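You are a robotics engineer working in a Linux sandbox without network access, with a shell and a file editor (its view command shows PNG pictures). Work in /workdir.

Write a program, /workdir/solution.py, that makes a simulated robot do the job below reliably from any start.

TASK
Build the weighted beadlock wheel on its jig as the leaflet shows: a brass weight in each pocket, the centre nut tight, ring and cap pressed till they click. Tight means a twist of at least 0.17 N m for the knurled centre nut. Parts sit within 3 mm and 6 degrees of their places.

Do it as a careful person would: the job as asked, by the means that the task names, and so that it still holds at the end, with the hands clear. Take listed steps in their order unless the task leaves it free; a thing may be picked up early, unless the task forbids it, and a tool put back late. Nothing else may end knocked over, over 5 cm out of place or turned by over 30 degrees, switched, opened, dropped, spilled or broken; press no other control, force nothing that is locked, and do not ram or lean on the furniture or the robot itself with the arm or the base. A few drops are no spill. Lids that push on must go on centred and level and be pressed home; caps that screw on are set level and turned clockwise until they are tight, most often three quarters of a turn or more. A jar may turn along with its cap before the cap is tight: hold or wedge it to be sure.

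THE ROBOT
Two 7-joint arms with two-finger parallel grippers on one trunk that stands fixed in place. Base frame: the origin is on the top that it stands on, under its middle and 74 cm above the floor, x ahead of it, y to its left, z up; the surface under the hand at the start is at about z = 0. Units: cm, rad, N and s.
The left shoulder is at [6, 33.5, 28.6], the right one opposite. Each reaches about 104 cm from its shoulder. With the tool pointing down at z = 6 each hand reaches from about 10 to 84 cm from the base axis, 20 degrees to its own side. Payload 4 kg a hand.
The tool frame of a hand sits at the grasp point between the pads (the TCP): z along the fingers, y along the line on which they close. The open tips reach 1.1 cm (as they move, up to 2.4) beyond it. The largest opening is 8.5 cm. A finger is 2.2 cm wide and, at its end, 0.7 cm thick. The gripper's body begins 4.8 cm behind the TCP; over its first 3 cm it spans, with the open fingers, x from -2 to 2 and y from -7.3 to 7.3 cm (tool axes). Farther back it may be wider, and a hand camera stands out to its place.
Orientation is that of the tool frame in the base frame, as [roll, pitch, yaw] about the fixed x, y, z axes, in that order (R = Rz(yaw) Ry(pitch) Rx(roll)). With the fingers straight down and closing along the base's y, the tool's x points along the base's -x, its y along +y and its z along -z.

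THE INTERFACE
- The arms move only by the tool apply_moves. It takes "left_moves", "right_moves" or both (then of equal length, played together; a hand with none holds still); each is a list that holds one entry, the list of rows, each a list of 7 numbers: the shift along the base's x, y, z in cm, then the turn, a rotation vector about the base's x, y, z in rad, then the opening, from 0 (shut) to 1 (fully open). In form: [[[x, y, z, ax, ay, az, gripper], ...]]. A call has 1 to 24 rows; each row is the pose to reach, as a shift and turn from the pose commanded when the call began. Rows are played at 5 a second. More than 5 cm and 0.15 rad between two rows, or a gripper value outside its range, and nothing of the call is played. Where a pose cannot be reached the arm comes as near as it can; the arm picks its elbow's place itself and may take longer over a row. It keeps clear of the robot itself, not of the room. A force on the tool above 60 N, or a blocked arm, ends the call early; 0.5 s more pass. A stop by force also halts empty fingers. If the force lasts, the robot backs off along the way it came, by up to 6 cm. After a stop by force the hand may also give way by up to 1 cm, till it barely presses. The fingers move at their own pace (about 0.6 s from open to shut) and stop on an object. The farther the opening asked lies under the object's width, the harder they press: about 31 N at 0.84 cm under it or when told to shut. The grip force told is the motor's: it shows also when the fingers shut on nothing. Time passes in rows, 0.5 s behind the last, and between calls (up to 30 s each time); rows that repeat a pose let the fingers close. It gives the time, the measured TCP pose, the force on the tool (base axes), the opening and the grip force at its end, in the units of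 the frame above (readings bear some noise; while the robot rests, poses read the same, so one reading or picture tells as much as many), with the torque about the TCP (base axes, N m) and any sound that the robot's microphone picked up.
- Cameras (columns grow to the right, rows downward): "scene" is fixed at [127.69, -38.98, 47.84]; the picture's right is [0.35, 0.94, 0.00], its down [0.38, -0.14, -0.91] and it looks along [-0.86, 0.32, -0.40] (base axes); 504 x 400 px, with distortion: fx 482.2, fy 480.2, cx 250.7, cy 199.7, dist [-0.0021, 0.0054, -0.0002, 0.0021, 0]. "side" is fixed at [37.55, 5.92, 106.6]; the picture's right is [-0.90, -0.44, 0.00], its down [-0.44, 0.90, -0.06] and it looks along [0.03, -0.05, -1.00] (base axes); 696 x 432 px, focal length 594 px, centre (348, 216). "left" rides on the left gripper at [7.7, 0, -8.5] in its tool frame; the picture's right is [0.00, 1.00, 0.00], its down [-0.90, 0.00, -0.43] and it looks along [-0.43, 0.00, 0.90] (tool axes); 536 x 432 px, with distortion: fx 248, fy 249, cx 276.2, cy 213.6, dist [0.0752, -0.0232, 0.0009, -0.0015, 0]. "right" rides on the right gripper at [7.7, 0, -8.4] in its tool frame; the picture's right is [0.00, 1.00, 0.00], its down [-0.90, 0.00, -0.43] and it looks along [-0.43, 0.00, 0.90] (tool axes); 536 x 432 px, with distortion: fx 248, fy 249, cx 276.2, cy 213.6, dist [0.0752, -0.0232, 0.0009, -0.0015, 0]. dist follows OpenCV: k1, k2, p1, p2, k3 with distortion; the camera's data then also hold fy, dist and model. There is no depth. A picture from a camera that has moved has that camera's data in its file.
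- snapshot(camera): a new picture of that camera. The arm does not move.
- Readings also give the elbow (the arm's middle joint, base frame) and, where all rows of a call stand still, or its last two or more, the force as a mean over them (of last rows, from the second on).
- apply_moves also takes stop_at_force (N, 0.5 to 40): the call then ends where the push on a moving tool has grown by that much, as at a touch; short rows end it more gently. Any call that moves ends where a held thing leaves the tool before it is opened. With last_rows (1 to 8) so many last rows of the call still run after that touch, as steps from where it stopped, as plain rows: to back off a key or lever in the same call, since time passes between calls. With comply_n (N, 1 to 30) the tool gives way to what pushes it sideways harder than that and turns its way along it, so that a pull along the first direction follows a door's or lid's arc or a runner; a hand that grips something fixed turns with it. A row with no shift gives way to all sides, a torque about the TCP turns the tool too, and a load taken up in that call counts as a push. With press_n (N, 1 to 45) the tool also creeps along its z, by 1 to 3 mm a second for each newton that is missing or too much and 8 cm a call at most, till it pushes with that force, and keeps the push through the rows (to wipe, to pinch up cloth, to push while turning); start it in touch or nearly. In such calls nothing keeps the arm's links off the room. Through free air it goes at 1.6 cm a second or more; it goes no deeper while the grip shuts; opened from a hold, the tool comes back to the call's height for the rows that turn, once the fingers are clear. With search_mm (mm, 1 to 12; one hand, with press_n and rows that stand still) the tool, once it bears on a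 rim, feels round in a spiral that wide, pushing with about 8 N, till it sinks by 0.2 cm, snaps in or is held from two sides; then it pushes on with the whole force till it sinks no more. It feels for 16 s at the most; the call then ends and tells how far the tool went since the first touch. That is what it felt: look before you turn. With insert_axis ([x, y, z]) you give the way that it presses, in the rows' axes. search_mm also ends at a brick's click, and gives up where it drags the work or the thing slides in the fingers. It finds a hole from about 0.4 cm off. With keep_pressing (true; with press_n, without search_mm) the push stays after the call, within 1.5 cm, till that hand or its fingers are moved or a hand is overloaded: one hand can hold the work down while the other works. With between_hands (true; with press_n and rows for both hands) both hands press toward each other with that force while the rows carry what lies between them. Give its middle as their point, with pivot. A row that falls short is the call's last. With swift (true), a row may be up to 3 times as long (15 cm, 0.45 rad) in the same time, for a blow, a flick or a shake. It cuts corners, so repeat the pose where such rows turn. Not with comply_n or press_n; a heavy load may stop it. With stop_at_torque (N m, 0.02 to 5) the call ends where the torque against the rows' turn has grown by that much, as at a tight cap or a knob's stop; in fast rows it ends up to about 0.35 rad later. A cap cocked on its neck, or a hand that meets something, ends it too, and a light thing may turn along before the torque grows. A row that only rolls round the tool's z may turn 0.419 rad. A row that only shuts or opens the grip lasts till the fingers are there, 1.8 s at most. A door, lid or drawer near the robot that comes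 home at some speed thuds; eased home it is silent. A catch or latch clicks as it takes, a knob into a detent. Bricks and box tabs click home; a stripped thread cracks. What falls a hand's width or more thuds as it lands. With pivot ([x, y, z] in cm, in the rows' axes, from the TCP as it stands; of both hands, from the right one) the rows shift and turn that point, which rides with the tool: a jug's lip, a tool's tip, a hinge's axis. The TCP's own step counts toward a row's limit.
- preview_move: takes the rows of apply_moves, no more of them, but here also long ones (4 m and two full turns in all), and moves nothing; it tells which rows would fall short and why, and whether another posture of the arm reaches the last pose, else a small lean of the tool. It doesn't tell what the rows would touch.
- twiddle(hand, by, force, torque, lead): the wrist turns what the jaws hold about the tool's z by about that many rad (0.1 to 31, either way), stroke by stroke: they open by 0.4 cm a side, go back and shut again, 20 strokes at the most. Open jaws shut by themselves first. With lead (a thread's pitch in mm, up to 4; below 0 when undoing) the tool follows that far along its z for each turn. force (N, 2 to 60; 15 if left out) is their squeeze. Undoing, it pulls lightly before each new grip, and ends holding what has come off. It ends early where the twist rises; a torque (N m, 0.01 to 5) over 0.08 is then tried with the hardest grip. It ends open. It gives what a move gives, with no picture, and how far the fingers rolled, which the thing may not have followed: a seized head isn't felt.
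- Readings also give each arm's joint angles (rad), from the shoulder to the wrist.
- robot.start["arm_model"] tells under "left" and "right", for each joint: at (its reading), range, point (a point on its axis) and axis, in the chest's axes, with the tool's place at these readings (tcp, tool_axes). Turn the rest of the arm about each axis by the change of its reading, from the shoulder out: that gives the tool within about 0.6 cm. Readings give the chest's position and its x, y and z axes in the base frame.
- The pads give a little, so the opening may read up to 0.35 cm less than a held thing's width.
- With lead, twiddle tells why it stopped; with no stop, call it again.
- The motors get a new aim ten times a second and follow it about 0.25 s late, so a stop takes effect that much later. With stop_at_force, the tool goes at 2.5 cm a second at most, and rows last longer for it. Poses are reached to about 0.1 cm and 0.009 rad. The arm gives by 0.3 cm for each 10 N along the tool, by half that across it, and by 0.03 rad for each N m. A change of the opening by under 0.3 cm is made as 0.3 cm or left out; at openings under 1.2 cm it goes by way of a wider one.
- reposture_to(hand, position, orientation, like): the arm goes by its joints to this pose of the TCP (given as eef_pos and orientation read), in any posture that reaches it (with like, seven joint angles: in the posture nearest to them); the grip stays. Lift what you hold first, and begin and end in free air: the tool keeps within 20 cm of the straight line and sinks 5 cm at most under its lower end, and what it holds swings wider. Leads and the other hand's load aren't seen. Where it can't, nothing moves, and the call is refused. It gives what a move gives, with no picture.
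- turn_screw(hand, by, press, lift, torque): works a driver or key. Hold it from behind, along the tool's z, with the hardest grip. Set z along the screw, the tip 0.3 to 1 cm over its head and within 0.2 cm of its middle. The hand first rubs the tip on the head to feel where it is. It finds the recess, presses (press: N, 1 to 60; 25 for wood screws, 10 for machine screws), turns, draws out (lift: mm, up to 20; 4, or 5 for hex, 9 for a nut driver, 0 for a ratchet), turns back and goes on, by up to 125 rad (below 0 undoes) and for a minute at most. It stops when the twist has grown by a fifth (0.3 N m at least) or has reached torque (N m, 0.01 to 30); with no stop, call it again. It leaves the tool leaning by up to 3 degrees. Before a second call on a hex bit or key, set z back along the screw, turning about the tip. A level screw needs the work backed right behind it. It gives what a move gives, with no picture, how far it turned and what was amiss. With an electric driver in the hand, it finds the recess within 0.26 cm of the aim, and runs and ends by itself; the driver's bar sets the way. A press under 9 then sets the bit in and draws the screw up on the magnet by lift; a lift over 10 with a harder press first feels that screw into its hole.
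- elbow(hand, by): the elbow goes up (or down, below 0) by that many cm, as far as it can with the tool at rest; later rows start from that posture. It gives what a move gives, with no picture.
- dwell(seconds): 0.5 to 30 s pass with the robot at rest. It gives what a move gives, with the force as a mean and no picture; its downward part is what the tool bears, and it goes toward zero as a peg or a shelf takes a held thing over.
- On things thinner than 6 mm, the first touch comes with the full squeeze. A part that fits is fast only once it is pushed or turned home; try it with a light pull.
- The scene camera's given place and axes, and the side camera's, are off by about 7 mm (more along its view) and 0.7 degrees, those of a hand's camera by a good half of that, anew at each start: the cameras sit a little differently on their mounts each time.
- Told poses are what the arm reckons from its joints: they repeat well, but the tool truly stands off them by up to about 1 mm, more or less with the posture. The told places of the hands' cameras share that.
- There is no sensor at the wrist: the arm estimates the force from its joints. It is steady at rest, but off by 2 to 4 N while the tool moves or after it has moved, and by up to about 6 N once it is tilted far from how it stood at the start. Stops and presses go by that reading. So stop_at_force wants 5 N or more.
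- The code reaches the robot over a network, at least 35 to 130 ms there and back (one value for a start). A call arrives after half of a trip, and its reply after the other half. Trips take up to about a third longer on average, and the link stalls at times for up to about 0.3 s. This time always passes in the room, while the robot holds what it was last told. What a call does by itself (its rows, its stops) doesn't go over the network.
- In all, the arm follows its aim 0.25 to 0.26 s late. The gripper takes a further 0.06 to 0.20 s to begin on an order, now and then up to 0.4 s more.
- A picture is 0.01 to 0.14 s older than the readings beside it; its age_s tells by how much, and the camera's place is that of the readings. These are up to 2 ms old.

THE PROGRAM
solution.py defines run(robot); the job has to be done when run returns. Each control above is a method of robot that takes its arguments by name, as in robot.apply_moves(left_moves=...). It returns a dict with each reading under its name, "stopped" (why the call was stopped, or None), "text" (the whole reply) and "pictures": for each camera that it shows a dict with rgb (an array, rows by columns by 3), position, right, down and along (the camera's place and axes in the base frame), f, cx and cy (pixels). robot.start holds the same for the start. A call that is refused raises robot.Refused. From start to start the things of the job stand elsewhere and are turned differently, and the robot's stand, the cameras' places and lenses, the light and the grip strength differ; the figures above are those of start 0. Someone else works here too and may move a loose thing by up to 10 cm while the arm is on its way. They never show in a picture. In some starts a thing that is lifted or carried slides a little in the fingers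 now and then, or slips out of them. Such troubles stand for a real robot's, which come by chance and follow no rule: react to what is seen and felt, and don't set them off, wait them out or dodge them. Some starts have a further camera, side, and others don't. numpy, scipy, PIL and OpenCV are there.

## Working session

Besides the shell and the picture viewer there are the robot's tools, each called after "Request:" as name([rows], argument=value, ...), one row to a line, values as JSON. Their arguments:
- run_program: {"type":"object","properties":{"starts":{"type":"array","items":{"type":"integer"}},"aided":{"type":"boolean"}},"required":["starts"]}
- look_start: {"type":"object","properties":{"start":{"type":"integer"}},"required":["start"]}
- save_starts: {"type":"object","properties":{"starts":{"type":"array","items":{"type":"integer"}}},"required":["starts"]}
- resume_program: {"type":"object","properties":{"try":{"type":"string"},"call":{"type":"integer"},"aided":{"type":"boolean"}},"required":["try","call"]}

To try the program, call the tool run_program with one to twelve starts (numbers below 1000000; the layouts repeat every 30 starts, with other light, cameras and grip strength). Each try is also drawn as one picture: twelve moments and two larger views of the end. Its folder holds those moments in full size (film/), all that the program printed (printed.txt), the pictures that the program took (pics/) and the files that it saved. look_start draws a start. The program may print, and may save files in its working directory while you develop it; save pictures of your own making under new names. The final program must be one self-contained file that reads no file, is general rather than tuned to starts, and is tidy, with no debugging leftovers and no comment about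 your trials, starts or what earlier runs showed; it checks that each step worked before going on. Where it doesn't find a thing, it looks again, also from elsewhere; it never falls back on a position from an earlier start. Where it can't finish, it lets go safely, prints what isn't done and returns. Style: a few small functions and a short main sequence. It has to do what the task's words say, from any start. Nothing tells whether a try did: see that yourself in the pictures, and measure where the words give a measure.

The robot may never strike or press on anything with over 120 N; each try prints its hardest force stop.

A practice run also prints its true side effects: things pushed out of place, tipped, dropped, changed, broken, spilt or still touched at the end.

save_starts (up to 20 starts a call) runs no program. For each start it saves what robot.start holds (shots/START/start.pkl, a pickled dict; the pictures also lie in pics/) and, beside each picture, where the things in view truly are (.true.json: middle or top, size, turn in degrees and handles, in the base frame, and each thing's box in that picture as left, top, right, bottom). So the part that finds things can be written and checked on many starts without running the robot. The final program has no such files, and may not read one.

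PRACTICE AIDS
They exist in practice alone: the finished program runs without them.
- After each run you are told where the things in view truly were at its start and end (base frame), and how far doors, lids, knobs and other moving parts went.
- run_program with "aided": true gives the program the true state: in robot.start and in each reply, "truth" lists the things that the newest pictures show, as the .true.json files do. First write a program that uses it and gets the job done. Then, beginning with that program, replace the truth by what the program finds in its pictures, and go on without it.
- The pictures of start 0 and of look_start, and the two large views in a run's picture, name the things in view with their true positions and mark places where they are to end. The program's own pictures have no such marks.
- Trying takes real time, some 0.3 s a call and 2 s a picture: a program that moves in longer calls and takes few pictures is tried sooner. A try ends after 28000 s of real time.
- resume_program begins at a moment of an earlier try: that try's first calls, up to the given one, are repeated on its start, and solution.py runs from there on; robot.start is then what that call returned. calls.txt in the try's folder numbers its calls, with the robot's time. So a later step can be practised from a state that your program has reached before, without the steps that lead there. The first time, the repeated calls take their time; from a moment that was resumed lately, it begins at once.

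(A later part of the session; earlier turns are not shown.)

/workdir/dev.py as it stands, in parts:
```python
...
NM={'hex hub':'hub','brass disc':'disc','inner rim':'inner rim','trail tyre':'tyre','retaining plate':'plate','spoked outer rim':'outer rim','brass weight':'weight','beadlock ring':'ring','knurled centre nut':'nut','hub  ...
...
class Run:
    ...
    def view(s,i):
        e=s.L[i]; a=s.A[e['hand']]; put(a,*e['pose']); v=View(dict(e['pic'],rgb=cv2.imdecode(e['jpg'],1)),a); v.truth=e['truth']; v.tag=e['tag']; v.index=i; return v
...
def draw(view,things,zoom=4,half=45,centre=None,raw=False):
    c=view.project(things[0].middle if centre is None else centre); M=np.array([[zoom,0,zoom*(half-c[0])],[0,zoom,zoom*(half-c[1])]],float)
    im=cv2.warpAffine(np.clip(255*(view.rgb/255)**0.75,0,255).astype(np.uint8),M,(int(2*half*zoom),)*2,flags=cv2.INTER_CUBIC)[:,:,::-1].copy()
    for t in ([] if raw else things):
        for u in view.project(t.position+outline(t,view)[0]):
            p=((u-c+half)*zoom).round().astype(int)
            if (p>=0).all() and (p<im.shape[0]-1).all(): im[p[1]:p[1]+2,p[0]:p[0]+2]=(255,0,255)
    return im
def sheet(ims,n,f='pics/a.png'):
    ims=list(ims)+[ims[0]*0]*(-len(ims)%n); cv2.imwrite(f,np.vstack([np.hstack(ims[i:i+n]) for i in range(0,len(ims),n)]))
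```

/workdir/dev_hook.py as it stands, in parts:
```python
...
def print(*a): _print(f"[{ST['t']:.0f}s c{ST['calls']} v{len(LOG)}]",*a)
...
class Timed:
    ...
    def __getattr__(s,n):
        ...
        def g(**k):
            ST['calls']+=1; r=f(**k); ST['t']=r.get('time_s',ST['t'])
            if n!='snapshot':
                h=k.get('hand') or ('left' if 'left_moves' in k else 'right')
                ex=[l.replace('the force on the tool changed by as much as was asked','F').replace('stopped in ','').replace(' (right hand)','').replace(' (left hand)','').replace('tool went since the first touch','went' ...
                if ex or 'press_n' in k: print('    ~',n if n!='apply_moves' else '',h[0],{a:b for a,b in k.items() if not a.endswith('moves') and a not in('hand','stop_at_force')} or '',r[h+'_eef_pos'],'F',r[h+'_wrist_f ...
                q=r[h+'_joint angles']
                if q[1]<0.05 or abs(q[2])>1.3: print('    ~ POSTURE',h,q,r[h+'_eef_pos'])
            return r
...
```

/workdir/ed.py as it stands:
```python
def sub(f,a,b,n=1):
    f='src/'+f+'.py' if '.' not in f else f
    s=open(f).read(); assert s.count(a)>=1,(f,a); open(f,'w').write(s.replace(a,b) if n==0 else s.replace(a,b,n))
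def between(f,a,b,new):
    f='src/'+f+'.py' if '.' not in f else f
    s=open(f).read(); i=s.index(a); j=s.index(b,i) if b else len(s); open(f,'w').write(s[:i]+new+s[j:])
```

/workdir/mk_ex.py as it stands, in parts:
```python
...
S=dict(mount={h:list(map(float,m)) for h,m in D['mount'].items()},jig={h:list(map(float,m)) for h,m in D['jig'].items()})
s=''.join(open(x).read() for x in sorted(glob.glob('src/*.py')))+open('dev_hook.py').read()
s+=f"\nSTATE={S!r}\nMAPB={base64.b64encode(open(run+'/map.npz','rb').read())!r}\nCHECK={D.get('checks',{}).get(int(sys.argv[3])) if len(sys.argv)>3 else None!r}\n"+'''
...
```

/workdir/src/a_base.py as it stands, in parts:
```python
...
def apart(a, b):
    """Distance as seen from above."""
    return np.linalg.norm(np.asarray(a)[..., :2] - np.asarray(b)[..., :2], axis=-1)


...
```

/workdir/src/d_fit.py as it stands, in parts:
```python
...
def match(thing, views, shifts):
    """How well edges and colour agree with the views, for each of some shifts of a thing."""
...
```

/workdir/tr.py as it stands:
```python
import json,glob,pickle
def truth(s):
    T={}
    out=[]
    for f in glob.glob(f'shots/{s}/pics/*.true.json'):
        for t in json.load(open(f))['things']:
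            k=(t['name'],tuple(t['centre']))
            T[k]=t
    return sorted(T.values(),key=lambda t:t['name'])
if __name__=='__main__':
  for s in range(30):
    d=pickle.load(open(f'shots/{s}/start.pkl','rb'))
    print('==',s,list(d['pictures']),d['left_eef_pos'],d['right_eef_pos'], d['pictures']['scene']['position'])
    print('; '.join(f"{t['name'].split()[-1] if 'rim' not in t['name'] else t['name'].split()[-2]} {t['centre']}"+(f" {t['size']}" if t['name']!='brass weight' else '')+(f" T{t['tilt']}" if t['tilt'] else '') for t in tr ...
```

```bash
cd /workdir; free -g | head -2; ls runs | tail -13; for s in 120 121 123 124 127 130 142 144; do echo "--- $s"; grep -E "Trying|Stopped|built|Traceback|Error|wall|POSTURE|reposture" runs/025_start$s/log.txt | cut -c1-170 | head -24; done; tail -5 runs/025_start127/log.txt | cut -c1-300; cat runs/025_start127/printed.txt | tail -5; ls runs/025_start122 runs/025_start127
```

```text
               total        used        free      shared  buff/cache   available
Mem:               3           0           3           0           0           3
024_start13
025_start120
025_start121
025_start122
025_start123
025_start124
025_start126
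025_start127
025_start130
025_start131
025_start142
025_start144
025_start145
--- 120
[259s c72 v30]     ~ POSTURE right [-0.021, 1.094, -1.344, 1.625, 1.091, 1.347, 1.344] [45.01, -4.2, 11.01]
[261s c74 v31]     ~ POSTURE right [-0.199, 1.051, -1.412, 1.592, 1.054, 1.419, 1.525] [49.21, -10.91, 15.02]
[538s c234 v70]     ~ POSTURE right [-0.012, 1.056, -1.375, 1.632, 1.061, 1.37, 0.979] [43.76, -3.6, 13.17]
[541s c236 v71]     ~ POSTURE right [-0.003, 1.087, -1.337, 1.66, 1.096, 1.319, 0.955] [43.7, -3.53, 10.54]
[542s c237 v71]     ~ POSTURE right [0.003, 1.096, -1.326, 1.656, 1.101, 1.321, 0.963] [43.8, -3.53, 10.02]
[543s c238 v71]     ~ POSTURE right [-0.005, 1.091, -1.33, 1.665, 1.103, 1.311, 0.953] [43.78, -3.59, 10.13]
[544s c239 v71]     ~ POSTURE right [-0.005, 1.093, -1.33, 1.665, 1.103, 1.311, 0.953] [43.76, -3.59, 10.12]
[546s c240 v71]     ~ POSTURE right [0.005, 1.107, -1.312, 1.669, 1.115, 1.302, 0.953] [43.75, -3.59, 9.05]
[547s c241 v71]     ~ POSTURE right [0.007, 1.107, -1.311, 1.669, 1.115, 1.302, 0.953] [43.74, -3.58, 9.06]
[549s c242 v71]     ~ POSTURE right [-0.009, 1.028, -1.389, 1.602, 1.026, 1.403, 1.007] [43.75, -3.56, 15.04]
[551s c243 v71]     ~ POSTURE right [-0.148, 1.094, -1.361, 1.527, 1.073, 1.405, 1.147] [50.78, -9.49, 12.9]
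[643s c297 v85]     ~ POSTURE right [0.281, 1.052, -1.487, 2.257, 1.133, 0.946, 0.262] [11.52, -1.7, 8.93]
[644s c298 v85]     ~ POSTURE right [0.291, 1.058, -1.475, 2.255, 1.143, 0.939, 0.253] [11.44, -1.54, 8.63]
[679s c316 v89]     ~ POSTURE right [0.328, 0.948, -1.386, 2.168, 1.108, 1.101, 0.077] [18.71, -2.62, 9.0]
[1148s c482 v123] Trying again, as the cap slipped out of the fingers.
[1329s c569 v148] The wheel is built.
[1334s c570 v148] wall 3367 cpu 109
--- 121
[28s c9 v2]     ~ POSTURE right [0.086, 0.67, -1.655, 1.573, 0.674, 1.623, 1.285] [26.52, -1.15, 32.99]
[30s c11 v3]     ~ POSTURE right [-0.506, 0.733, -1.726, 1.571, 0.728, 1.676, 1.415] [41.0, -18.48, 33.03]
[226s c71 v29]     ~ POSTURE right [-0.367, 0.599, -1.405, 2.224, 0.757, 0.958, -0.106] [29.0, -16.46, 15.01]
[230s c73 v30]     ~ POSTURE right [-0.271, 0.981, -1.546, 2.222, 1.091, 1.206, 0.99] [30.34, -14.98, 10.97]
[232s c75 v31]     ~ POSTURE right [-0.555, 0.986, -1.693, 2.149, 1.007, 1.353, 1.274] [34.46, -21.56, 15.1]
[496s c220 v66]     ~ POSTURE right [-0.225, 0.705, -1.335, 2.164, 0.857, 0.988, -0.061] [30.52, -13.53, 13.14]
[578s c280 v67]     ~ POSTURE right [-0.234, 0.625, -1.325, 2.136, 0.756, 0.983, 0.021] [30.39, -13.22, 15.06]
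[579s c281 v67]     ~ POSTURE right [-0.586, 0.595, -1.388, 2.33, 0.801, 0.869, 0.089] [29.36, -22.68, 12.95]
[606s c296 v72]     ~ POSTURE right [-0.255, 0.883, -1.548, 2.199, 0.984, 1.178, 0.808] [29.07, -14.16, 13.16]
[608s c298 v73]     ~ POSTURE right [-0.23, 0.92, -1.491, 2.255, 1.084, 1.119, 0.735] [29.08, -14.29, 10.55]
[610s c299 v73]     ~ POSTURE right [-0.218, 0.934, -1.471, 2.244, 1.086, 1.122, 0.74] [29.14, -14.29, 10.02]
[610s c300 v73]     ~ POSTURE right [-0.218, 0.927, -1.471, 2.257, 1.096, 1.114, 0.726] [29.12, -14.34, 10.02]
[612s c301 v73]     ~ POSTURE right [-0.216, 0.932, -1.471, 2.241, 1.08, 1.122, 0.735] [29.17, -14.18, 10.16]
[614s c302 v73]     ~ POSTURE right [-0.206, 0.944, -1.443, 2.267, 1.126, 1.093, 0.709] [28.99, -14.3, 9.01]
[615s c303 v73]     ~ POSTURE right [-0.206, 0.944, -1.443, 2.269, 1.126, 1.093, 0.709] [28.99, -14.31, 9.01]
[616s c304 v73]     ~ POSTURE right [-0.298, 0.862, -1.613, 2.185, 0.944, 1.21, 0.834] [29.03, -14.37, 15.0]
[618s c305 v73]     ~ POSTURE right [-0.445, 0.99, -1.55, 2.072, 1.052, 1.29, 1.096] [37.21, -18.78, 13.01]
[822s c418 v100] Trying again, as the outer rim slipped out of the fingers.
[840s c425 v102]     ~ POSTURE right [0.115, 0.798, -1.806, 1.576, 0.784, 1.728, 1.148] [26.43, -1.21, 33.03]
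[843s c427 v103]     ~ POSTURE right [-0.468, 0.836, -1.845, 1.574, 0.82, 1.77, 1.307] [41.02, -18.45, 33.01]
[1283s c556 v135] Trying again, as the cap slipped out of the fingers.
[1300s c563 v137]     ~ POSTURE right [0.068, 0.578, -1.543, 1.573, 0.581, 1.555, 1.388] [26.53, -1.23, 33.04]
[1303s c565 v138]     ~ POSTURE right [-0.525, 0.641, -1.609, 1.566, 0.634, 1.6, 1.52] [41.0, -18.44, 33.01]
[1522s c688 v160] Trying again, as the cap did not click.
--- 123
[28s c9 v2]     ~ POSTURE right [0.075, 0.656, -1.641, 1.573, 0.654, 1.609, 1.299] [26.53, -1.2, 32.99]
[31s c11 v3]     ~ POSTURE right [-0.506, 0.726, -1.717, 1.569, 0.717, 1.672, 1.421] [40.91, -18.47, 33.0]
[234s c69 v28]     ~ POSTURE right [0.346, 0.89, -1.339, 2.042, 1.004, 1.114, -0.26] [20.46, 0.11, 11.11]
[236s c71 v29]     ~ POSTURE right [0.136, 0.749, -1.548, 2.224, 0.873, 1.1, -0.271] [17.82, -7.39, 14.92]
[240s c73 v30]     ~ POSTURE right [0.328, 1.145, -1.602, 2.046, 1.175, 1.41, 1.019] [20.51, 0.04, 11.03]
[242s c75 v31]     ~ POSTURE right [0.094, 1.127, -1.71, 1.981, 1.105, 1.511, 1.264] [27.46, -3.62, 15.08]
[248s c77 v32]     ~ POSTURE right [0.298, 1.044, -1.405, 2.021, 1.136, 1.222, 0.127] [23.12, 0.29, 8.95]
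[437s c178 v52]     ~ POSTURE right [0.068, 0.75, -1.471, 1.438, 0.747, 1.604, 0.169] [36.72, -0.97, 30.22]
[442s c179 v52]     ~ POSTURE right [0.817, 1.098, -1.321, 1.721, 1.121, 1.276, 0.307] [9.35, 13.5, 8.9]
[515s c228 v63]     ~ POSTURE right [0.227, 0.6, -1.304, 2.258, 0.794, 0.878, -0.887] [17.33, -7.13, 12.98]
[519s c230 v64]     ~ POSTURE right [0.394, 0.916, -1.417, 2.278, 1.115, 1.065, 0.007] [14.58, -5.03, 8.94]
[542s c244 v68]     ~ POSTURE right [0.358, 0.904, -1.421, 2.0, 0.983, 1.199, 0.08] [19.45, 1.08, 13.19]
[545s c246 v69]     ~ POSTURE right [0.389, 0.942, -1.368, 2.03, 1.052, 1.157, 0.028] [19.47, 1.23, 10.58]
[546s c247 v69]     ~ POSTURE right [0.386, 0.951, -1.361, 2.033, 1.058, 1.148, 0.031] [19.52, 1.1, 10.14]
[547s c248 v69]     ~ POSTURE right [0.387, 0.953, -1.36, 2.032, 1.059, 1.148, 0.031] [19.54, 1.23, 10.16]
[548s c249 v69]     ~ POSTURE right [0.393, 0.946, -1.354, 2.037, 1.063, 1.145, 0.016] [19.5, 1.16, 10.13]
[550s c250 v69]     ~ POSTURE right [0.4, 0.963, -1.337, 2.046, 1.082, 1.127, 0.014] [19.43, 1.17, 9.14]
[551s c251 v69]     ~ POSTURE right [0.4, 0.963, -1.337, 2.044, 1.082, 1.127, 0.014] [19.42, 1.18, 9.14]
[553s c252 v69]     ~ POSTURE right [0.34, 0.883, -1.463, 1.977, 0.948, 1.237, 0.103] [19.44, 1.1, 15.01]
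[555s c253 v69]     ~ POSTURE right [0.059, 0.944, -1.515, 2.086, 1.026, 1.23, 0.328] [25.97, -5.45, 12.99]
[559s c255 v70]     ~ POSTURE right [0.628, 1.038, -1.335, 1.899, 1.112, 1.215, 0.215] [14.3, 7.49, 8.93]
[582s c269 v74]     ~ POSTURE right [0.335, 1.08, -1.63, 2.051, 1.114, 1.4, 0.946] [19.04, -0.19, 13.19]
[585s c271 v75]     ~ POSTURE right [0.351, 1.119, -1.571, 2.079, 1.169, 1.358, 0.922] [19.01, -0.28, 10.47]
[586s c272 v75]     ~ POSTURE right [0.354, 1.124, -1.562, 2.084, 1.178, 1.351, 0.916] [19.0, -0.27, 10.07]
--- 124
[380s c138 v58]     ~ POSTURE right [0.08, 0.461, -1.374, 1.573, 0.45, 1.478, 1.23] [26.51, -1.21, 33.1]
[382s c140 v59]     ~ POSTURE right [-0.513, 0.483, -1.386, 1.566, 0.469, 1.496, 1.403] [40.97, -18.49, 32.95]
[423s c156 v66]     ~ POSTURE right [0.079, 0.656, -1.634, 1.571, 0.653, 1.613, 1.447] [26.57, -1.26, 33.0]
[426s c158 v67]     ~ POSTURE right [-0.508, 0.731, -1.724, 1.574, 0.726, 1.667, 1.569] [41.0, -18.36, 32.97]
[490s c187 v80] Stopped, as the hub was not found. Not done: hub, disc, inner rim, weight, plate, tyre, outer rim, ring, nut, cap.
[497s c188 v80] wall 1437 cpu 103
--- 127
--- 130
[1074s c472 v118] Trying again, as the cap has moved.
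[1220s c541 v141] The wheel is built.
[1224s c542 v141] wall 3276 cpu 116
--- 142
[574s c269 v79] Trying again, as the weight has slid in the fingers.
[1009s c520 v132] Trying again, as the fingers missed the nut.
[1404s c629 v160] The wheel is built.
[1409s c630 v160] wall 3520 cpu 122
--- 144
[86s c37 v15]     ~ POSTURE left [0.497, 0.36, 1.401, 1.627, -0.363, 1.452, -0.651] [39.37, 51.3, 33.04]
[87s c38 v15]     ~ POSTURE left [0.517, 0.468, 1.552, 1.618, -0.464, 1.52, -1.047] [39.36, 51.42, 33.0]
[482s c204 v58] Trying again, as the right arm found no way to [28.  2.  9.].
[502s c212 v59]     ~ POSTURE right [0.714, 0.883, 1.328, 2.388, -0.864, 1.349, 0.564] [23.7, -26.84, 8.69]
[508s c214 v60]     ~ POSTURE right [0.283, 0.508, 1.592, 1.539, -0.511, 1.607, 0.593] [35.84, -58.31, 34.95]
[517s c216 v60] Trying again, as the left arm found no way to [ 22. -26.   8.].
[572s c241 v66]     ~ POSTURE right [0.218, 0.353, 1.316, 1.536, -0.344, 1.517, 0.403] [35.82, -58.41, 34.99]
[890s c425 v106]     ~ POSTURE right [1.499, 0.71, 1.349, 2.004, -0.693, 1.002, -0.749] [39.08, -13.77, 14.92]
[1546s c681 v153] Trying again, as the left arm found no way to [ 21. -15.  15.].
[1600s c716 v158] The wheel is built.
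[1606s c717 v158] wall 3783 cpu 129
[88s c39 v16] stock tyre[31. 21.]0.86 hub[12.  3.]0.80 disc[ 22. -42.]0.76 ring[ 30. -24.]0.57 cap[ 35. -37.]0.57 plate[33. 11.]0.80 inner rim[32. -2.]0.63 outer rim[  8. -20.]0.57 nut[ 18. -31.]0.67 weight[24. 32.]0.76 weight[20. 35.]0.74 weight[7. 2.]0.62 weight[7. 9.]0.61 weight[12. -3.]0.59 weig
runs/025_start122:
log.txt
pics
printed.txt
solution.py

runs/025_start127:
calls.txt
film
film.png
log.txt
pics
printed.txt
solution.py
```

```bash
cd /workdir && python3 - <<'E'
from ed import *
sub('dev_hook.py',"if q[1]<0.05 or abs(q[2])>1.3:","if q[1]<0.0 or abs(q[0])>1.7:")
E
for s in 122 126 131 145 127; do echo "-- $s"; cat runs/025_start$s/printed.txt | tail -3; tail -2 runs/025_start$s/log.txt | cut -c1-150; done; dmesg 2>/dev/null | tail -5; cat > lg.sh <<'E'
#!/bin/bash
# lg.sh RUN_start from to
grep -v POSTURE runs/$1/log.txt | cut -c1-${4:-210} | awk -v a=${2:-0} -v b=${3:-99999} '{t=$1; gsub(/[^0-9]/,"",t); if (t+0>=a && t+0<=b) print}'
E
chmod +x lg.sh; ./lg.sh 025_start121 380 2200 | grep -v "inspect\|sight\|picked" | head -150
```

```text
-- 122
[92s c40 v16] stock tyre[44. 34.]0.83 hub[43. 20.]0.88 disc[16. -3.]0.81 ring[ 37. -15.]0.65 cap[ 26. -32.]0.82 plate[36.  8.]0.76 inner rim[ 16. -21.
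[138s c58 v24] cal left [ 0.45  0.19 -0.64  0.2   0.16 -0.27] [25.49  5.13  0.  ]
-- 126
[1s c1 v0]     ~ POSTURE right [1.962, -0.552, 1.157, 1.744, 0.501, 1.63, 2.307] [35.75, -28.95, 35.99]
-- 131
[30s c11 v3]     ~ POSTURE right [-0.536, 0.59, -1.553, 1.571, 0.588, 1.559, 1.581] [41.02, -18.48, 32.98]
[133s c39 v16] stock tyre[45. 30.]0.86 hub[ 18. -22.]0.94 disc[ 40. -30.]0.88 ring[ 39. -21.]0.84 cap[ 21. -16.]0.91 plate[20. 14.]0.87 inner rim[41. 
-- 145
[89s c39 v16] stock tyre[35. 30.]0.86 hub[ 24. -31.]0.91 disc[ 20. -10.]0.87 ring[ 37. -26.]0.67 cap[28.  1.]0.71 plate[16. 29.]0.73 inner rim[16.  0.
[163s c57 v24] cal left [-0.13  0.05 -0.57  0.44 -0.06 -0.33] [25.48 -4.98  0.  ]
-- 127
[88s c39 v16] stock tyre[31. 21.]0.86 hub[12.  3.]0.80 disc[ 22. -42.]0.76 ring[ 30. -24.]0.57 cap[ 35. -37.]0.57 plate[33. 11.]0.80 inner rim[32. -2.
[394s c156 v49]     ~  r  [30.51, -15.02, 6.78] F [-1.9, 1.4, 0.7] ['row 10: F'] 
[394s c156 v49]   lower [0.04 0.03 0.02]
[400s c160 v50]   pockets phase -30.0 filled [0 0 0 0 0 0] true [30.0]
[400s c160 v50] == weight
[432s c179 v55]   lower [ 0.01  0.04 -0.18]
[438s c183 v56]   pockets phase -30.0 filled [1 0 0 0 0 0] true [30.0]
[438s c183 v56] == weight
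[468s c203 v61]   lower [-0.    0.06 -0.13]
[474s c207 v62]   pockets phase -31.5 filled [1 1 0 0 0 0] true [28.0]
[474s c207 v62] == weight
[503s c226 v67]     ~  r  [30.47, -13.41, 9.56] F [0.7, -0.2, -0.9] ['row 5: F'] 
[506s c228 v67]     ~  r  [30.52, -13.49, 9.56] F [0.6, 0.2, -0.2] ['row 4: F'] 
[509s c230 v67]     ~  r  [30.61, -13.48, 9.61] F [-3.1, -0.1, 0.2] ['row 5: F'] 
[511s c232 v67]     ~  r  [30.39, -13.36, 9.55] F [1.2, 1.3, 0.3] ['row 4: F'] 
[514s c234 v67]     ~  r  [30.52, -13.63, 9.58] F [-0.7, 1.8, 0.1] ['row 4: F'] 
[517s c236 v67]     ~  r  [30.52, -13.33, 9.54] F [-1.6, -0.6, 1.0] ['row 4: F'] 
[520s c238 v67]     ~  r  [30.49, -13.53, 9.56] F [-1.3, -1.3, -0.7] ['row 4: F'] 
[522s c240 v67]     ~  r  [30.58, -13.45, 9.57] F [-2.3, -0.8, -2.1] ['row 4: F'] 
[525s c242 v67]     ~  r  [30.39, -13.47, 9.55] F [-2.0, 0.6, -1.2] ['row 4: F'] 
[528s c244 v67]     ~  r  [30.72, -13.4, 9.59] F [-1.2, 1.2, 0.0] ['row 4: F'] 
[530s c246 v67]     ~  r  [30.35, -13.29, 9.54] F [0.5, -0.9, 0.7] ['row 4: F'] 
[533s c248 v67]     ~  r  [30.52, -13.63, 9.59] F [1.1, -0.9, -1.6] ['row 4: F'] 
[536s c250 v67]     ~  r  [30.75, -13.38, 9.6] F [-0.2, -0.6, 0.2] ['row 5: F'] 
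[538s c252 v67]     ~  r  [30.22, -13.31, 9.6] F [0.2, 1.0, -0.3] ['row 4: F'] 
[541s c254 v67]     ~  r  [30.6, -13.79, 9.6] F [-1.2, 0.1, -0.9] ['row 5: F'] 
[544s c256 v67]     ~  r  [30.59, -13.21, 9.59] F [-0.2, -0.7, -1.5] ['row 4: F'] 
[547s c258 v67]     ~  r  [30.25, -13.51, 9.59] F [-1.6, 0.7, 0.7] ['row 4: F'] 
[550s c260 v67]     ~  r  [30.73, -13.52, 9.58] F [-0.8, 0.6, 0.2] ['row 4: F'] 
[552s c262 v67]     ~  r  [30.42, -13.3, 9.49] F [-0.4, -0.9, -2.4] ['row 4: F'] 
[555s c264 v67]     ~  r  [30.31, -13.61, 9.57] F [-1.2, -0.5, 0.0] ['row 4: F'] 
[558s c266 v67]     ~  r  [30.9, -13.4, 9.6] F [-0.7, -0.2, 0.5] ['row 4: F'] 
[560s c268 v67]     ~  r  [30.24, -13.19, 9.59] F [0.5, 0.7, 0.6] ['row 4: F'] 
[563s c270 v67]     ~  r  [30.56, -13.9, 9.6] F [-0.4, -0.3, -0.5] ['row 4: F'] 
[566s c272 v67]     ~  r  [30.7, -13.2, 9.62] F [-0.3, -2.2, -0.5] ['row 5: F'] 
[568s c274 v67]     ~  r  [30.18, -13.54, 9.6] F [-0.6, -0.8, 0.6] ['row 4: F'] 
[572s c276 v67]     ~  r  [30.78, -13.57, 9.59] F [-0.9, -0.4, -1.1] ['row 5: F'] 
[574s c278 v67]   lower [-0.15  0.24 -0.12]
[579s c282 v68]   pockets phase -30.0 filled [1 1 1 0 0 0] true [31.0]
[579s c282 v68] == weight
[614s c302 v73]   lower [-0.1  -0.01 -0.15]
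[618s c306 v74]   pockets phase -33.5 filled [1 1 1 1 0 0] true [27.0]
[618s c306 v74] == weight
[652s c325 v79]   lower [ 0.02 -0.07 -0.04]
[657s c329 v80]   pockets phase -33.5 filled [1 1 1 1 1 0] true [27.0]
[657s c329 v80] == weight
[705s c352 v85]   lower [-0.04  0.04 -0.08]
[710s c356 v86]   pockets phase -33.5 filled [1 1 1 1 1 1] true [27.0]
[710s c356 v86] == plate
[748s c377 v91]     ~  l  [30.51, -15.01, 9.47] F [-0.3, -0.4, 1.4] ['row 21: F'] 
[748s c377 v91]   lower [-0.01 -0.   -0.01]
[751s c379 v91] == tyre
[791s c401 v96]   lower [ 0.01  0.07 -0.01]
[794s c403 v96] == outer rim
[822s c418 v100]     ~  r  [34.23, -43.72, 10.62] F [1.4, 0.2, -1.6] ['row 6: the held thing left the tool'] 
[822s c418 v100] Trying again, as the outer rim slipped out of the fingers.
[909s c455 v116] stock ring[ 35. -40.]0.86 cap[ 20. -42.]0.84 outer rim[ 35. -48.]0.47 nut[ 23. -24.]0.77
[909s c455 v116] == outer rim
[949s c475 v121]   lower [-0.03  0.02 -0.02]
[952s c477 v121] == ring
[984s c496 v126]   lower [ 0.03  0.04 -0.02]
[992s c501 v126]     ~  r  [30.48, -15.06, 11.41] F [0.6, -1.1, -0.1] ['row 10: F'] 
[995s c502 v126]     ~  r {'press_n': 22} [30.52, -14.93, 11.36] F [-3.2, -3.3, 23.4] ['heard: snap'] 
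[996s c503 v126]     ~  r  [30.48, -15.11, 13.03] F [-0.5, -1.7, -3.3] ['row 2: the held thing left the tool'] 
[997s c504 v126] == nut
[1034s c525 v131]   lower [ 0.01 -0.01  0.02]
[1082s c526 v131]     ~ twiddle l {'by': 12.5, 'lead': 1.25, 'force': 15, 'torque': 0.25} [30.58, -14.89, 12.14] F [-0.6, -1.1, -2.4] ['fingers rolled: 12.497', 'strokes: 5'] 
[1142s c529 v131]     ~ twiddle l {'by': 12.5, 'lead': 1.25, 'force': 15, 'torque': 0.25} [30.55, -14.96, 11.98] F [0.7, -1.7, -1.2] ['fingers rolled: 12.497', 'strokes: 5'] 
[1202s c532 v131]     ~ twiddle l {'by': 12.5, 'lead': 1.25, 'force': 15, 'torque': 0.25} [30.55, -15.11, 11.7] F [-0.4, -0.7, -1.3] ['fingers rolled: 12.497', 'strokes: 5'] 
[1228s c535 v131]     ~ twiddle l {'by': 12.5, 'lead': 1.25, 'force': 15, 'torque': 0.25} [30.54, -14.98, 11.65] F [-0.2, -1.7, -0.6] ['fingers rolled: 0.977', 'strokes: 3', 'stopped: the twist at the wrist ros
[1246s c538 v131]     ~ twiddle l {'by': 12.5, 'lead': 1.25, 'force': 15, 'torque': 0.29} [30.57, -14.91, 11.66] F [0.0, -0.8, -0.5] ['fingers rolled: 1.03', 'strokes: 2', 'stopped: the twist at the wrist rose 
[1249s c540 v131] == cap
[1283s c556 v135]     ~  r  [26.31, -28.25, 7.51] F [-1.5, -3.0, -0.8] ['row 10: the held thing left the tool'] 
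[1283s c556 v135] Trying again, as the cap slipped out of the fingers.
[1367s c593 v151] stock cap[ 24. -31.]0.90
[1367s c593 v151] == cap
[1401s c609 v155]     ~  r  [28.23, -26.28, 2.68] F [-1.0, 0.1, -0.3] ['row 11: F'] 
[1403s c611 v155]   put down cap[ 28. -26.   0.] q0.00
[1448s c637 v160]     ~  l  [30.62, -15.03, 13.11] F [-0.9, 0.0, -1.0] ['row 7: F'] 
[1450s c638 v160]     ~  l {'press_n': 16} [30.66, -15.21, 12.74] F [-2.2, 1.5, 13.4] [] 
[1458s c643 v160]     ~  l {'press_n': 20} [30.77, -15.3, 12.5] F [-2.4, 1.9, 20.1] [] 
[1465s c648 v160]     ~  l {'press_n': 24} [30.53, -15.2, 12.5] F [-2.6, 2.0, 23.7] [] 
[1472s c653 v160]     ~  l {'press_n': 28} [30.79, -15.55, 12.48] F [-3.4, 3.5, 29.1] [] 
[1480s c658 v160]     ~  l {'press_n': 32} [30.64, -15.36, 12.47] F [-3.1, 4.0, 32.9] [] 
[1487s c663 v160]     ~  l {'press_n': 32} [30.71, -15.46, 12.47] F [-1.5, 6.0, 31.7] [] 
[1494s c668 v160]     ~  l {'press_n': 32} [30.67, -15.38, 12.46] F [-3.8, 4.6, 32.8] [] 
[1501s c673 v160]     ~  l {'press_n': 32} [30.65, -15.43, 12.46] F [-1.7, 5.8, 32.0] [] 
[1508s c678 v160]     ~  l {'press_n': 32} [30.8, -15.44, 12.47] F [-3.1, 4.2, 32.4] [] 
[1515s c683 v160]     ~  l {'press_n': 32} [30.62, -15.24, 12.49] F [-1.7, 4.3, 31.2] [] 
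[1522s c688 v160]     ~  l {'press_n': 32} [30.78, -15.51, 12.46] F [-1.1, 5.6, 31.3] [] 
[1522s c688 v160] Trying again, as the cap did not click.
[1535s c696 v160]   put down cap[ 38. -22.   0.] q0.00
[1535s c696 v160] == cap
[1581s c723 v165]     ~  r  [30.44, -14.99, 13.18] F [-0.7, -1.2, 0.2] ['row 5: F'] 
[1584s c724 v165]     ~  r {'press_n': 16} [30.49, -14.93, 13.02] F [-0.6, -2.7, 14.1] [] 
[1589s c728 v165]     ~  r  [30.61, -15.05, 13.05] F [0.3, 0.0, 0.9] ['row 7: F'] 
[1592s c729 v165]     ~  r {'press_n': 20} [30.66, -14.97, 12.47] F [0.1, -1.2, 16.4] [] 
[1600s c734 v165]     ~  r {'press_n': 24} [30.38, -14.94, 12.43] F [-2.3, -2.7, 26.4] [] 
[1607s c739 v165]     ~  r {'press_n': 28} [30.61, -15.04, 12.43] F [-5.4, -3.3, 28.0] [] 
[1615s c744 v165]     ~  r {'press_n': 32} [30.49, -14.79, 12.42] F [-2.8, -4.6, 31.7] [] 
[1622s c749 v165]     ~  r {'press_n': 32} [30.53, -15.02, 12.42] F [-4.8, -4.0, 34.0] [] 
[1630s c754 v165]     ~  r {'press_n': 32} [30.61, -14.85, 12.42] F [-5.3, -2.3, 32.6] [] 
[1637s c759 v165]     ~  r {'press_n': 32} [30.45, -14.97, 12.4] F [-4.2, -2.7, 33.5] [] 
[1645s c764 v165]     ~  r {'press_n': 32} [30.73, -14.94, 12.41] F [-4.6, -2.6, 31.0] [] 
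[1653s c769 v165]     ~  r {'press_n': 32} [30.4, -14.88, 12.42] F [-2.3, -4.3, 29.9] [] 
[1660s c774 v165]     ~  r {'press_n': 32} [30.48, -15.09, 12.41] F [-4.2, -4.2, 33.9] [] 
[1660s c774 v165] Trying again, as the cap did not click.
[1670s c779 v165]     ~  r  [37.98, -21.99, 2.41] F [-0.7, -0.8, -0.8] ['row 12: F'] 
[1673s c781 v165]   put down cap[ 38. -22.   0.] q0.00
[1673s c781 v165] == cap
[1705s c803 v170]     ~  r  [30.51, -15.04, 13.13] F [0.7, 0.2, -0.1] ['row 5: F'] 
[1708s c804 v170]     ~  r {'press_n': 16} [30.6, -14.96, 12.84] F [0.0, -2.7, 14.8] [] 
[1713s c808 v170]     ~  r  [30.68, -14.98, 12.87] F [-0.7, -0.8, 1.1] ['row 7: F'] 
[1715s c809 v170]     ~  r {'press_n': 20} [30.72, -14.92, 12.48] F [-1.7, -2.9, 20.9] [] 
[1723s c814 v170]     ~  r {'press_n': 24} [30.42, -14.91, 12.44] F [-2.9, -3.1, 24.2] [] 
[1731s c819 v170]     ~  r {'press_n': 28} [30.7, -14.95, 12.45] F [-2.8, -3.2, 28.1] [] 
[1738s c824 v170]     ~  r {'press_n': 32} [30.62, -14.8, 12.42] F [-4.7, -4.4, 33.6] [] 
[1746s c829 v170]     ~  r {'press_n': 32} [30.58, -15.05, 12.43] F [-3.7, -4.1, 32.7] [] 
[1754s c834 v170]     ~  r {'press_n': 32} [30.69, -14.83, 12.42] F [-3.8, -4.3, 32.8] [] 
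[1761s c839 v170]     ~  r {'press_n': 32} [30.47, -14.98, 12.38] F [-5.2, -1.8, 31.4] [] 
[1769s c844 v170]     ~  r {'press_n': 32} [30.8, -14.84, 12.41] F [-2.8, -4.0, 32.8] [] 
[1776s c849 v170]     ~  r {'press_n': 32} [30.54, -14.75, 12.4] F [-4.9, -4.1, 32.2] [] 
[1784s c854 v170]     ~  r {'press_n': 32} [30.57, -15.03, 12.43] F [-3.9, -2.9, 31.5] [] 
[1784s c854 v170] Trying again, as the cap did not click.
[1794s c859 v170]     ~  r  [38.1, -22.01, 2.41] F [-2.8, -0.5, 0.1] ['row 12: F'] 
[1797s c861 v170]   put down cap[ 38. -22.   0.] q0.00
[1797s c861 v170] == cap
[1828s c882 v175]     ~  r  [30.44, -15.04, 13.18] F [-1.0, 0.2, -0.1] ['row 5: F'] 
[1830s c883 v175]     ~  r {'press_n': 16} [30.52, -14.98, 12.91] F [-2.4, -0.3, 15.0] [] 
[1836s c887 v175]     ~  r  [30.6, -15.02, 12.93] F [-1.3, 0.4, -0.2] ['row 7: F'] 
[1838s c888 v175]     ~  r {'press_n': 20} [30.63, -14.98, 12.47] F [-2.0, 0.4, 19.8] [] 
[1846s c893 v175]     ~  r {'press_n': 24} [30.39, -14.89, 12.45] F [-3.0, -4.0, 23.4] [] 
[1854s c898 v175]     ~  r {'press_n': 28} [30.67, -14.98, 12.44] F [-1.1, -4.5, 28.1] [] 
[1862s c903 v175]     ~  r {'press_n': 32} [30.61, -14.81, 12.41] F [-6.3, -4.3, 33.1] [] 
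[1869s c908 v175]     ~  r {'press_n': 32} [30.61, -14.94, 12.43] F [-4.7, -5.8, 32.6] [] 
[1877s c913 v175]     ~  r {'press_n': 32} [30.59, -14.89, 12.4] F [-2.7, -1.9, 31.4] [] 
[1885s c918 v175]     ~  r {'press_n': 32} [30.46, -14.96, 12.41] F [-4.9, -2.5, 32.0] [] 
[1893s c923 v175]     ~  r {'press_n': 32} [30.8, -14.87, 12.42] F [-4.9, -2.1, 31.3] [] 
[1901s c928 v175]     ~  r {'press_n': 32} [30.44, -14.77, 12.41] F [-4.4, -3.4, 31.4] [] 
[1909s c933 v175]     ~  r {'press_n': 32} [30.55, -15.04, 12.43] F [-3.6, -2.7, 29.8] [] 
[1909s c933 v175] Trying again, as the cap did not click.
[1919s c938 v175]     ~  r  [38.0, -22.02, 2.43] F [-0.2, -0.5, 2.2] ['row 12: F'] 
[1922s c940 v175]   put down cap[ 38. -22.   0.] q0.00
[1922s c940 v175] == cap
[1956s c963 v180]     ~  r  [30.49, -14.99, 13.08] F [1.0, -0.9, 0.7] ['row 5: F'] 
[1958s c964 v180]     ~  r {'press_n': 16} [30.55, -14.94, 12.84] F [0.2, -2.5, 14.3] [] 
[1964s c968 v180]     ~  r  [30.49, -15.07, 12.77] F [-0.1, -0.7, -0.9] ['row 6: F'] 
[1966s c969 v180]     ~  r {'press_n': 20} [30.6, -14.94, 12.43] F [-2.4, -2.4, 19.5] [] 
[1974s c974 v180]     ~  r {'press_n': 24} [30.41, -14.98, 12.39] F [-3.4, -2.8, 22.5] [] 
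[1982s c979 v180]     ~  r {'press_n': 28} [30.56, -14.95, 12.43] F [-4.9, -2.5, 27.7] [] 
[1989s c984 v180]     ~  r {'press_n': 32} [30.64, -14.81, 12.41] F [-5.5, -5.4, 32.9] [] 
```

```bash
cd /workdir && ./lg.sh 025_start121 474 505;  ./lg.sh 025_start121 794 950 | head -30; ./lg.sh 025_start121 1249 1450; cat > /tmp/t.py <<'E'
exec(open('dev.py').read())
R=Run('runs/025_start121'); ims=[]
for i in (65,66,98,99,133,134,151,152,153,154,158,159):
    v=R.view(i); e=R.L[i]; n='weight' if i<70 else 'outer rim' if i<110 else 'cap'
    T=[t for t in v.truth if NM[t['name']]==n]
    if not T: print(i,'none'); continue
    t=min(T,key=lambda t:apart(t['centre'],v.hand[0])); print(i,e['tag'],t['centre'],t['tilt'],t['yaw'],v.hand[0],v.hand[2])
    ims.append(draw(v,[],zoom=3,half=50,raw=True,centre=np.array(t['centre'])))
sheet(ims,4)
E
timeout 100 python3 /tmp/t.py
```

```text
[474s c207 v62]   pockets phase -31.5 filled [1 1 0 0 0 0] true [28.0]
[474s c207 v62] == weight
[481s c211 v64]   inspect weight[35.75 -7.  ] -> weight[35.53 -6.91  0.  ] q0.55 err[-0.07 -0.01  0.  ]
[492s c218 v66]   sight -0.09 q0.31 err[-0.14 -0.02 -0.  ] T1 o1.08
[494s c219 v66]   picked right rel0.0 tilt0 off0 gap1.1 o1.08 load weight[-0.02  0.    3.82] ax[-0. -0. -1.] q0.00
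[496s c221 v67]   sight -0.03 q0.39 err[-0.08 -0.05  0.02] T1 o1.08
[503s c226 v67]     ~  r  [30.47, -13.41, 9.56] F [0.7, -0.2, -0.9] ['row 5: F'] 
[794s c403 v96] == outer rim
[808s c408 v98]   inspect outer rim[ 26.69 -54.75] -> outer rim[ 26.7  -54.74   0.  ] q0.50 err[-0.    0.06  0.01]
[818s c416 v100]   sight -0.12 q0.53 err[ 0.04  0.03 -0.09] T1 o5.67
[820s c417 v100]   picked right rel0.0 tilt0 off0 gap1.1 o5.67 load outer rim[-0.03  0.    2.41] ax[-0.01  0.   -1.  ] q0.00
[822s c418 v100]     ~  r  [34.23, -43.72, 10.62] F [1.4, 0.2, -1.6] ['row 6: the held thing left the tool'] 
[822s c418 v100] Trying again, as the outer rim slipped out of the fingers.
[909s c455 v116] stock ring[ 35. -40.]0.86 cap[ 20. -42.]0.84 outer rim[ 35. -48.]0.47 nut[ 23. -24.]0.77
[909s c455 v116] == outer rim
[926s c460 v118]   inspect outer rim[ 34.75 -47.75] -> outer rim[ 34.59 -47.56   0.  ] q0.51 err[-0.01  0.04  0.01]
[934s c467 v120]   sight -0.09 q0.56 err[-0.01  0.02  0.01] o5.64
[936s c468 v120]   picked right rel-0.8 tilt0 off0 gap1.1 o5.64 load outer rim[-0.02  0.    2.38] ax[ 0. -0. -1.] q0.00
[940s c470 v121]   sight -0.06 q0.45 err[-0.05  0.07 -0.01] o5.64
[949s c475 v121]   lower [-0.03  0.02 -0.02]
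[1249s c540 v131] == cap
[1266s c545 v133]   inspect cap[ 19.5  -42.25] -> cap[ 19.37 -42.39   0.  ] q0.54 err[-0.03  0.01  0.  ]
[1278s c554 v135]   sight 0.00 q0.38 err[0.03 0.03 0.  ] o2.27
[1280s c555 v135]   picked right rel0.0 tilt0.35 off0 gap1.1 o2.27 load cap[0.49 0.   2.66] ax[-0.34  0.   -0.94] q0.00
[1283s c556 v135]     ~  r  [26.31, -28.25, 7.51] F [-1.5, -3.0, -0.8] ['row 10: the held thing left the tool'] 
[1283s c556 v135] Trying again, as the cap slipped out of the fingers.
[1367s c593 v151] stock cap[ 24. -31.]0.90
[1367s c593 v151] == cap
[1384s c598 v153]   inspect cap[ 24.5  -31.25] -> cap[ 24.43 -31.24   0.  ] q0.58 err[-0.07 -0.04  0.  ] T180
[1392s c605 v155]   sight -0.09 q0.37 err[-0.08  0.    0.  ] T180 o2.27
[1394s c606 v155]   picked right rel0.0 tilt0.35 off0 gap1.1 o2.27 load cap[0.59 0.   2.67] ax[-0.34  0.   -0.94] q0.00
[1401s c609 v155]     ~  r  [28.23, -26.28, 2.68] F [-1.0, 0.1, -0.3] ['row 11: F'] 
[1403s c611 v155]   put down cap[ 28. -26.   0.] q0.00
[1411s c615 v157]   inspect cap[ 28. -26.] -> cap[ 28.06 -26.28   0.  ] q0.53 err[-0.04 -0.18  0.  ] T180
[1434s c627 v159]   sight 0.00 q0.57 err[-0.06  0.11  0.  ] T178 o2.27
[1436s c628 v159]   picked left rel0.0 tilt0 off0 gap1.1 o2.27 load cap[0.04 0.   2.63] ax[-0.01  0.   -1.  ] q0.00
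[1438s c630 v160]   sight 0.00 q0.59 err[-0.09  0.1   0.05] T178 o2.27
[1448s c637 v160]     ~  l  [30.62, -15.03, 13.11] F [-0.9, 0.0, -1.0] ['row 7: F'] 
[1450s c638 v160]     ~  l {'press_n': 16} [30.66, -15.21, 12.74] F [-2.2, 1.5, 13.4] [] 
65 inhand weight [35.7, -6.9, 1.1] 1 -157.0 [35.59 -6.9   3.82] 1.08
66 inhand weight [30.6, -13.5, 10.4] 1 -110.0 [ 30.52 -13.53  13.14] 1.08
98 hover outer rim [26.7, -54.8, 0.6] 0 178.0 [ 26.74 -54.79   6.43] 6.75
99 inhand outer rim [26.6, -54.8, 0.7] 1 178.0 [ 26.68 -54.81   2.41] 5.67
133 hover cap [19.4, -42.4, 0.6] 0 -81.0 [ 20.87 -43.33   6.69] 3.4
134 inhand cap [19.3, -42.5, 0.6] 0 -81.0 [ 19.7  -42.72   2.67] 2.27
151 close cap 151 24.50 -31.25 0.00 [24.5, -31.2, 0.6] 180 -90.0 [ 24.93 -30.85   9.08] 4.0
152 close cap 151 24.50 -31.25 0.00 [24.5, -31.2, 0.6] 180 -90.0 [ 24.98 -31.58   9.02] 4.0
153 hover cap [24.5, -31.2, 0.6] 180 -90.0 [ 26.16 -31.01   6.73] 3.4
154 inhand cap [24.5, -31.2, 0.6] 180 -91.0 [ 24.77 -31.16   2.71] 2.27
158 inhand cap [28.1, -26.1, 0.6] 178 -148.0 [ 28.05 -25.98   2.63] 2.27
159 inhand cap [30.6, -15.1, 13.0] 178 -141.0 [ 30.5  -14.98  15.08] 2.27
```

View /workdir/pics/a.png

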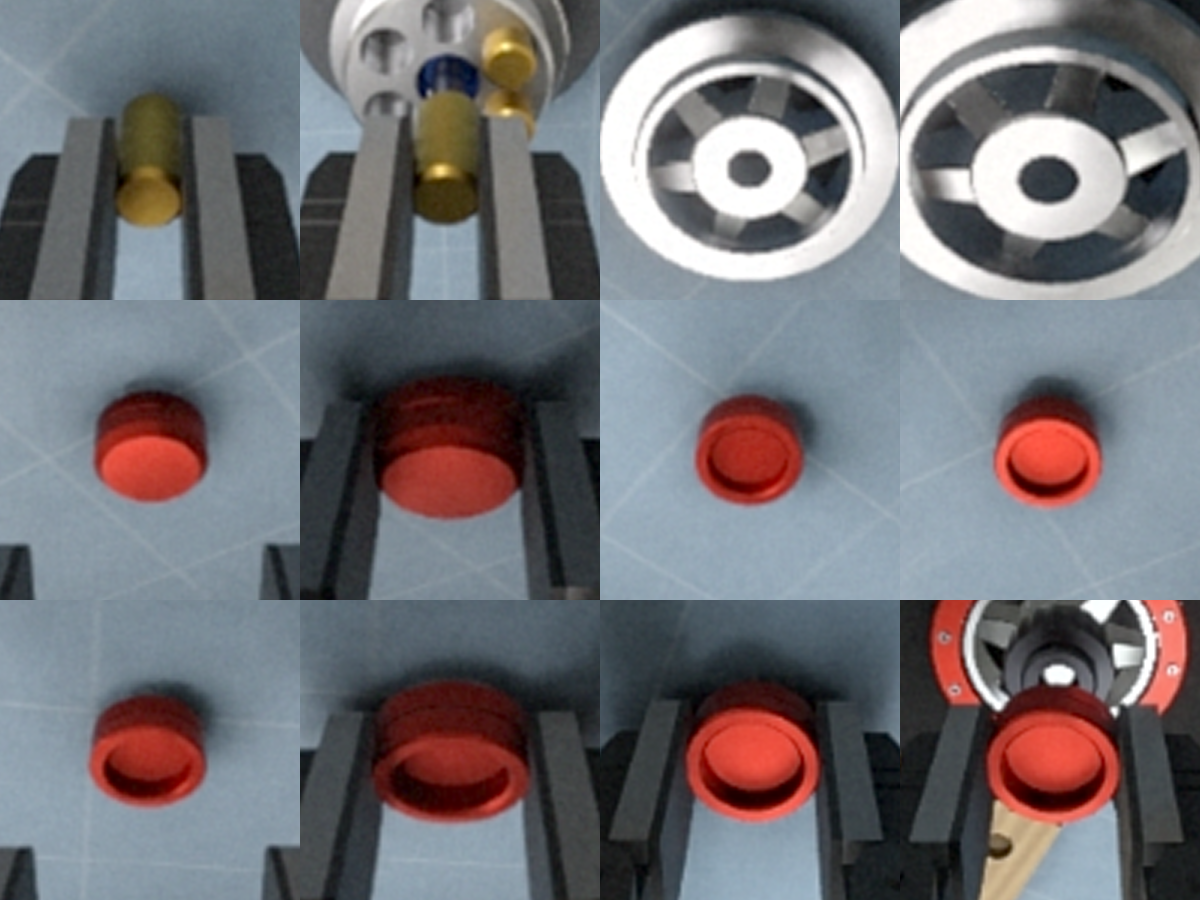

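```bash
cd /workdir && cat > st.py <<'E'
import sys,glob,re,collections
D=collections.defaultdict(list)
for f in sorted(glob.glob(f'runs/{sys.argv[1]}_start*/log.txt')):
    n=None;k=0;t0=0;last=0
    for l in open(f):
        m=re.search(r'== (.*)',l); c=re.match(r'\[(\d+)s c(\d+)',l)
        if m: n=m.group(1)
        if ' sight ' in l: last=int(c.group(2))
        if ' lower ' in l: D[n].append(int(c.group(2))-last)
for n,v in D.items(): print(n,v)
E
python3 st.py 025; ./lg.sh 025_start120 1120 1340; ./lg.sh 025_start130 1040 1230 | grep -v "~"
```

```text
disc [4, 6, 6, 6, 8, 5]
inner rim [4, 6, 6, 6, 4, 6]
weight [5, 5, 5, 5, 5, 5, 5, 5, 57, 5, 5, 5, 8, 5, 5, 3, 7, 5, 5, 4, 5, 13, 5, 5, 5, 5, 5, 5, 5, 5, 4, 9, 5, 5, 9]
plate [4, 5, 5, 5, 5]
tyre [6, 6, 6, 6, 6]
outer rim [3, 5, 5, 5, 5]
ring [5, 3, 5, 5, 5]
nut [5, 3, 5, 5, 5]
[1126s c471 v121]   inspect cap[84.5  6. ] -> cap[84.74  5.84  0.  ] q0.65 err[0.04 0.04 0.  ]
[1146s c481 v123]   sight -0.03 q0.56 err[0.   0.08 0.  ] o2.29
[1148s c482 v123]     ~  l  [81.28, 7.1, 8.39] F [0.5, 0.3, -0.7] ['row 4: the held thing left the tool'] 
[1148s c482 v123] Trying again, as the cap slipped out of the fingers.
[1245s c521 v139] stock cap[83.  6.]0.84
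[1245s c521 v139] == cap
[1256s c525 v141]   inspect cap[82.75  6.5 ] -> cap[82.99  6.58  0.  ] q0.64 err[-0.01 -0.02  0.  ]
[1277s c535 v143]   sight -0.09 q0.45 err[-0.05 -0.01 -0.  ] T1 o2.29
[1279s c536 v143]   picked left rel0.0 tilt-0.35 off0 gap1.1 o2.29 load cap[-0.63  0.    2.66] ax[ 0.34  0.   -0.94] q0.00
[1287s c539 v143]     ~  l  [58.07, 0.28, 2.75] F [-0.8, 1.0, 0.7] ['row 11: F'] 
[1290s c541 v143]   put down cap[58.  0.  0.] q0.00
[1297s c545 v145]   inspect cap[58.  0.] -> cap[57.96 -0.14  0.  ] q0.61 err[-0.04 -0.04  0.  ]
[1308s c554 v147]   sight -0.06 q0.41 err[0.05 0.   0.  ] T1 o2.29
[1310s c555 v147]   picked left rel0.0 tilt0 off0 gap1.1 o2.29 load cap[0.05 0.   2.74] ax[-0.  0. -1.] q0.00
[1312s c557 v148]   sight 0.00 q0.40 err[-0.02  0.02  0.04] T1 o2.29
[1323s c565 v148]     ~  l  [45.01, -4.46, 12.92] F [-1.8, 1.5, 0.2] ['row 7: F'] 
[1325s c566 v148]     ~  l {'press_n': 16} [45.07, -4.53, 12.8] F [-2.7, 3.6, 14.9] ['heard: snap'] 
[1329s c569 v148] The wheel is built.
[1334s c570 v148] wall 3367 cpu 109
[1057s c465 v115] == cap
[1070s c470 v117]   inspect cap[ 68.5  -23.75] -> cap[ 68.54 -23.85   0.  ] q0.53 err[-0.06 -0.05  0.  ]
[1074s c472 v118] Trying again, as the cap has moved.
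[1074s c472 v118] == cap
[1082s c476 v120]   inspect cap[ 68.54 -23.85] -> None 
[1172s c513 v136] stock cap[ 64. -28.]0.80
[1188s c518 v138]   inspect cap[ 64.25 -28.  ] -> cap[ 64.28 -28.14   0.  ] q0.54 err[-0.12 -0.04  0.  ]
[1199s c527 v140]   sight -0.03 q0.43 err[-0.02 -0.07  0.  ] o2.28
[1201s c528 v140]   picked right rel0.0 tilt0 off0 gap1.1 o2.28 load cap[0.04 0.   2.63] ax[-0. -0. -1.] q0.00
[1205s c530 v141]   sight -0.03 q0.48 err[-0.   -0.03  0.07] o2.28
[1220s c541 v141] The wheel is built.
[1224s c542 v141] wall 3276 cpu 116
```

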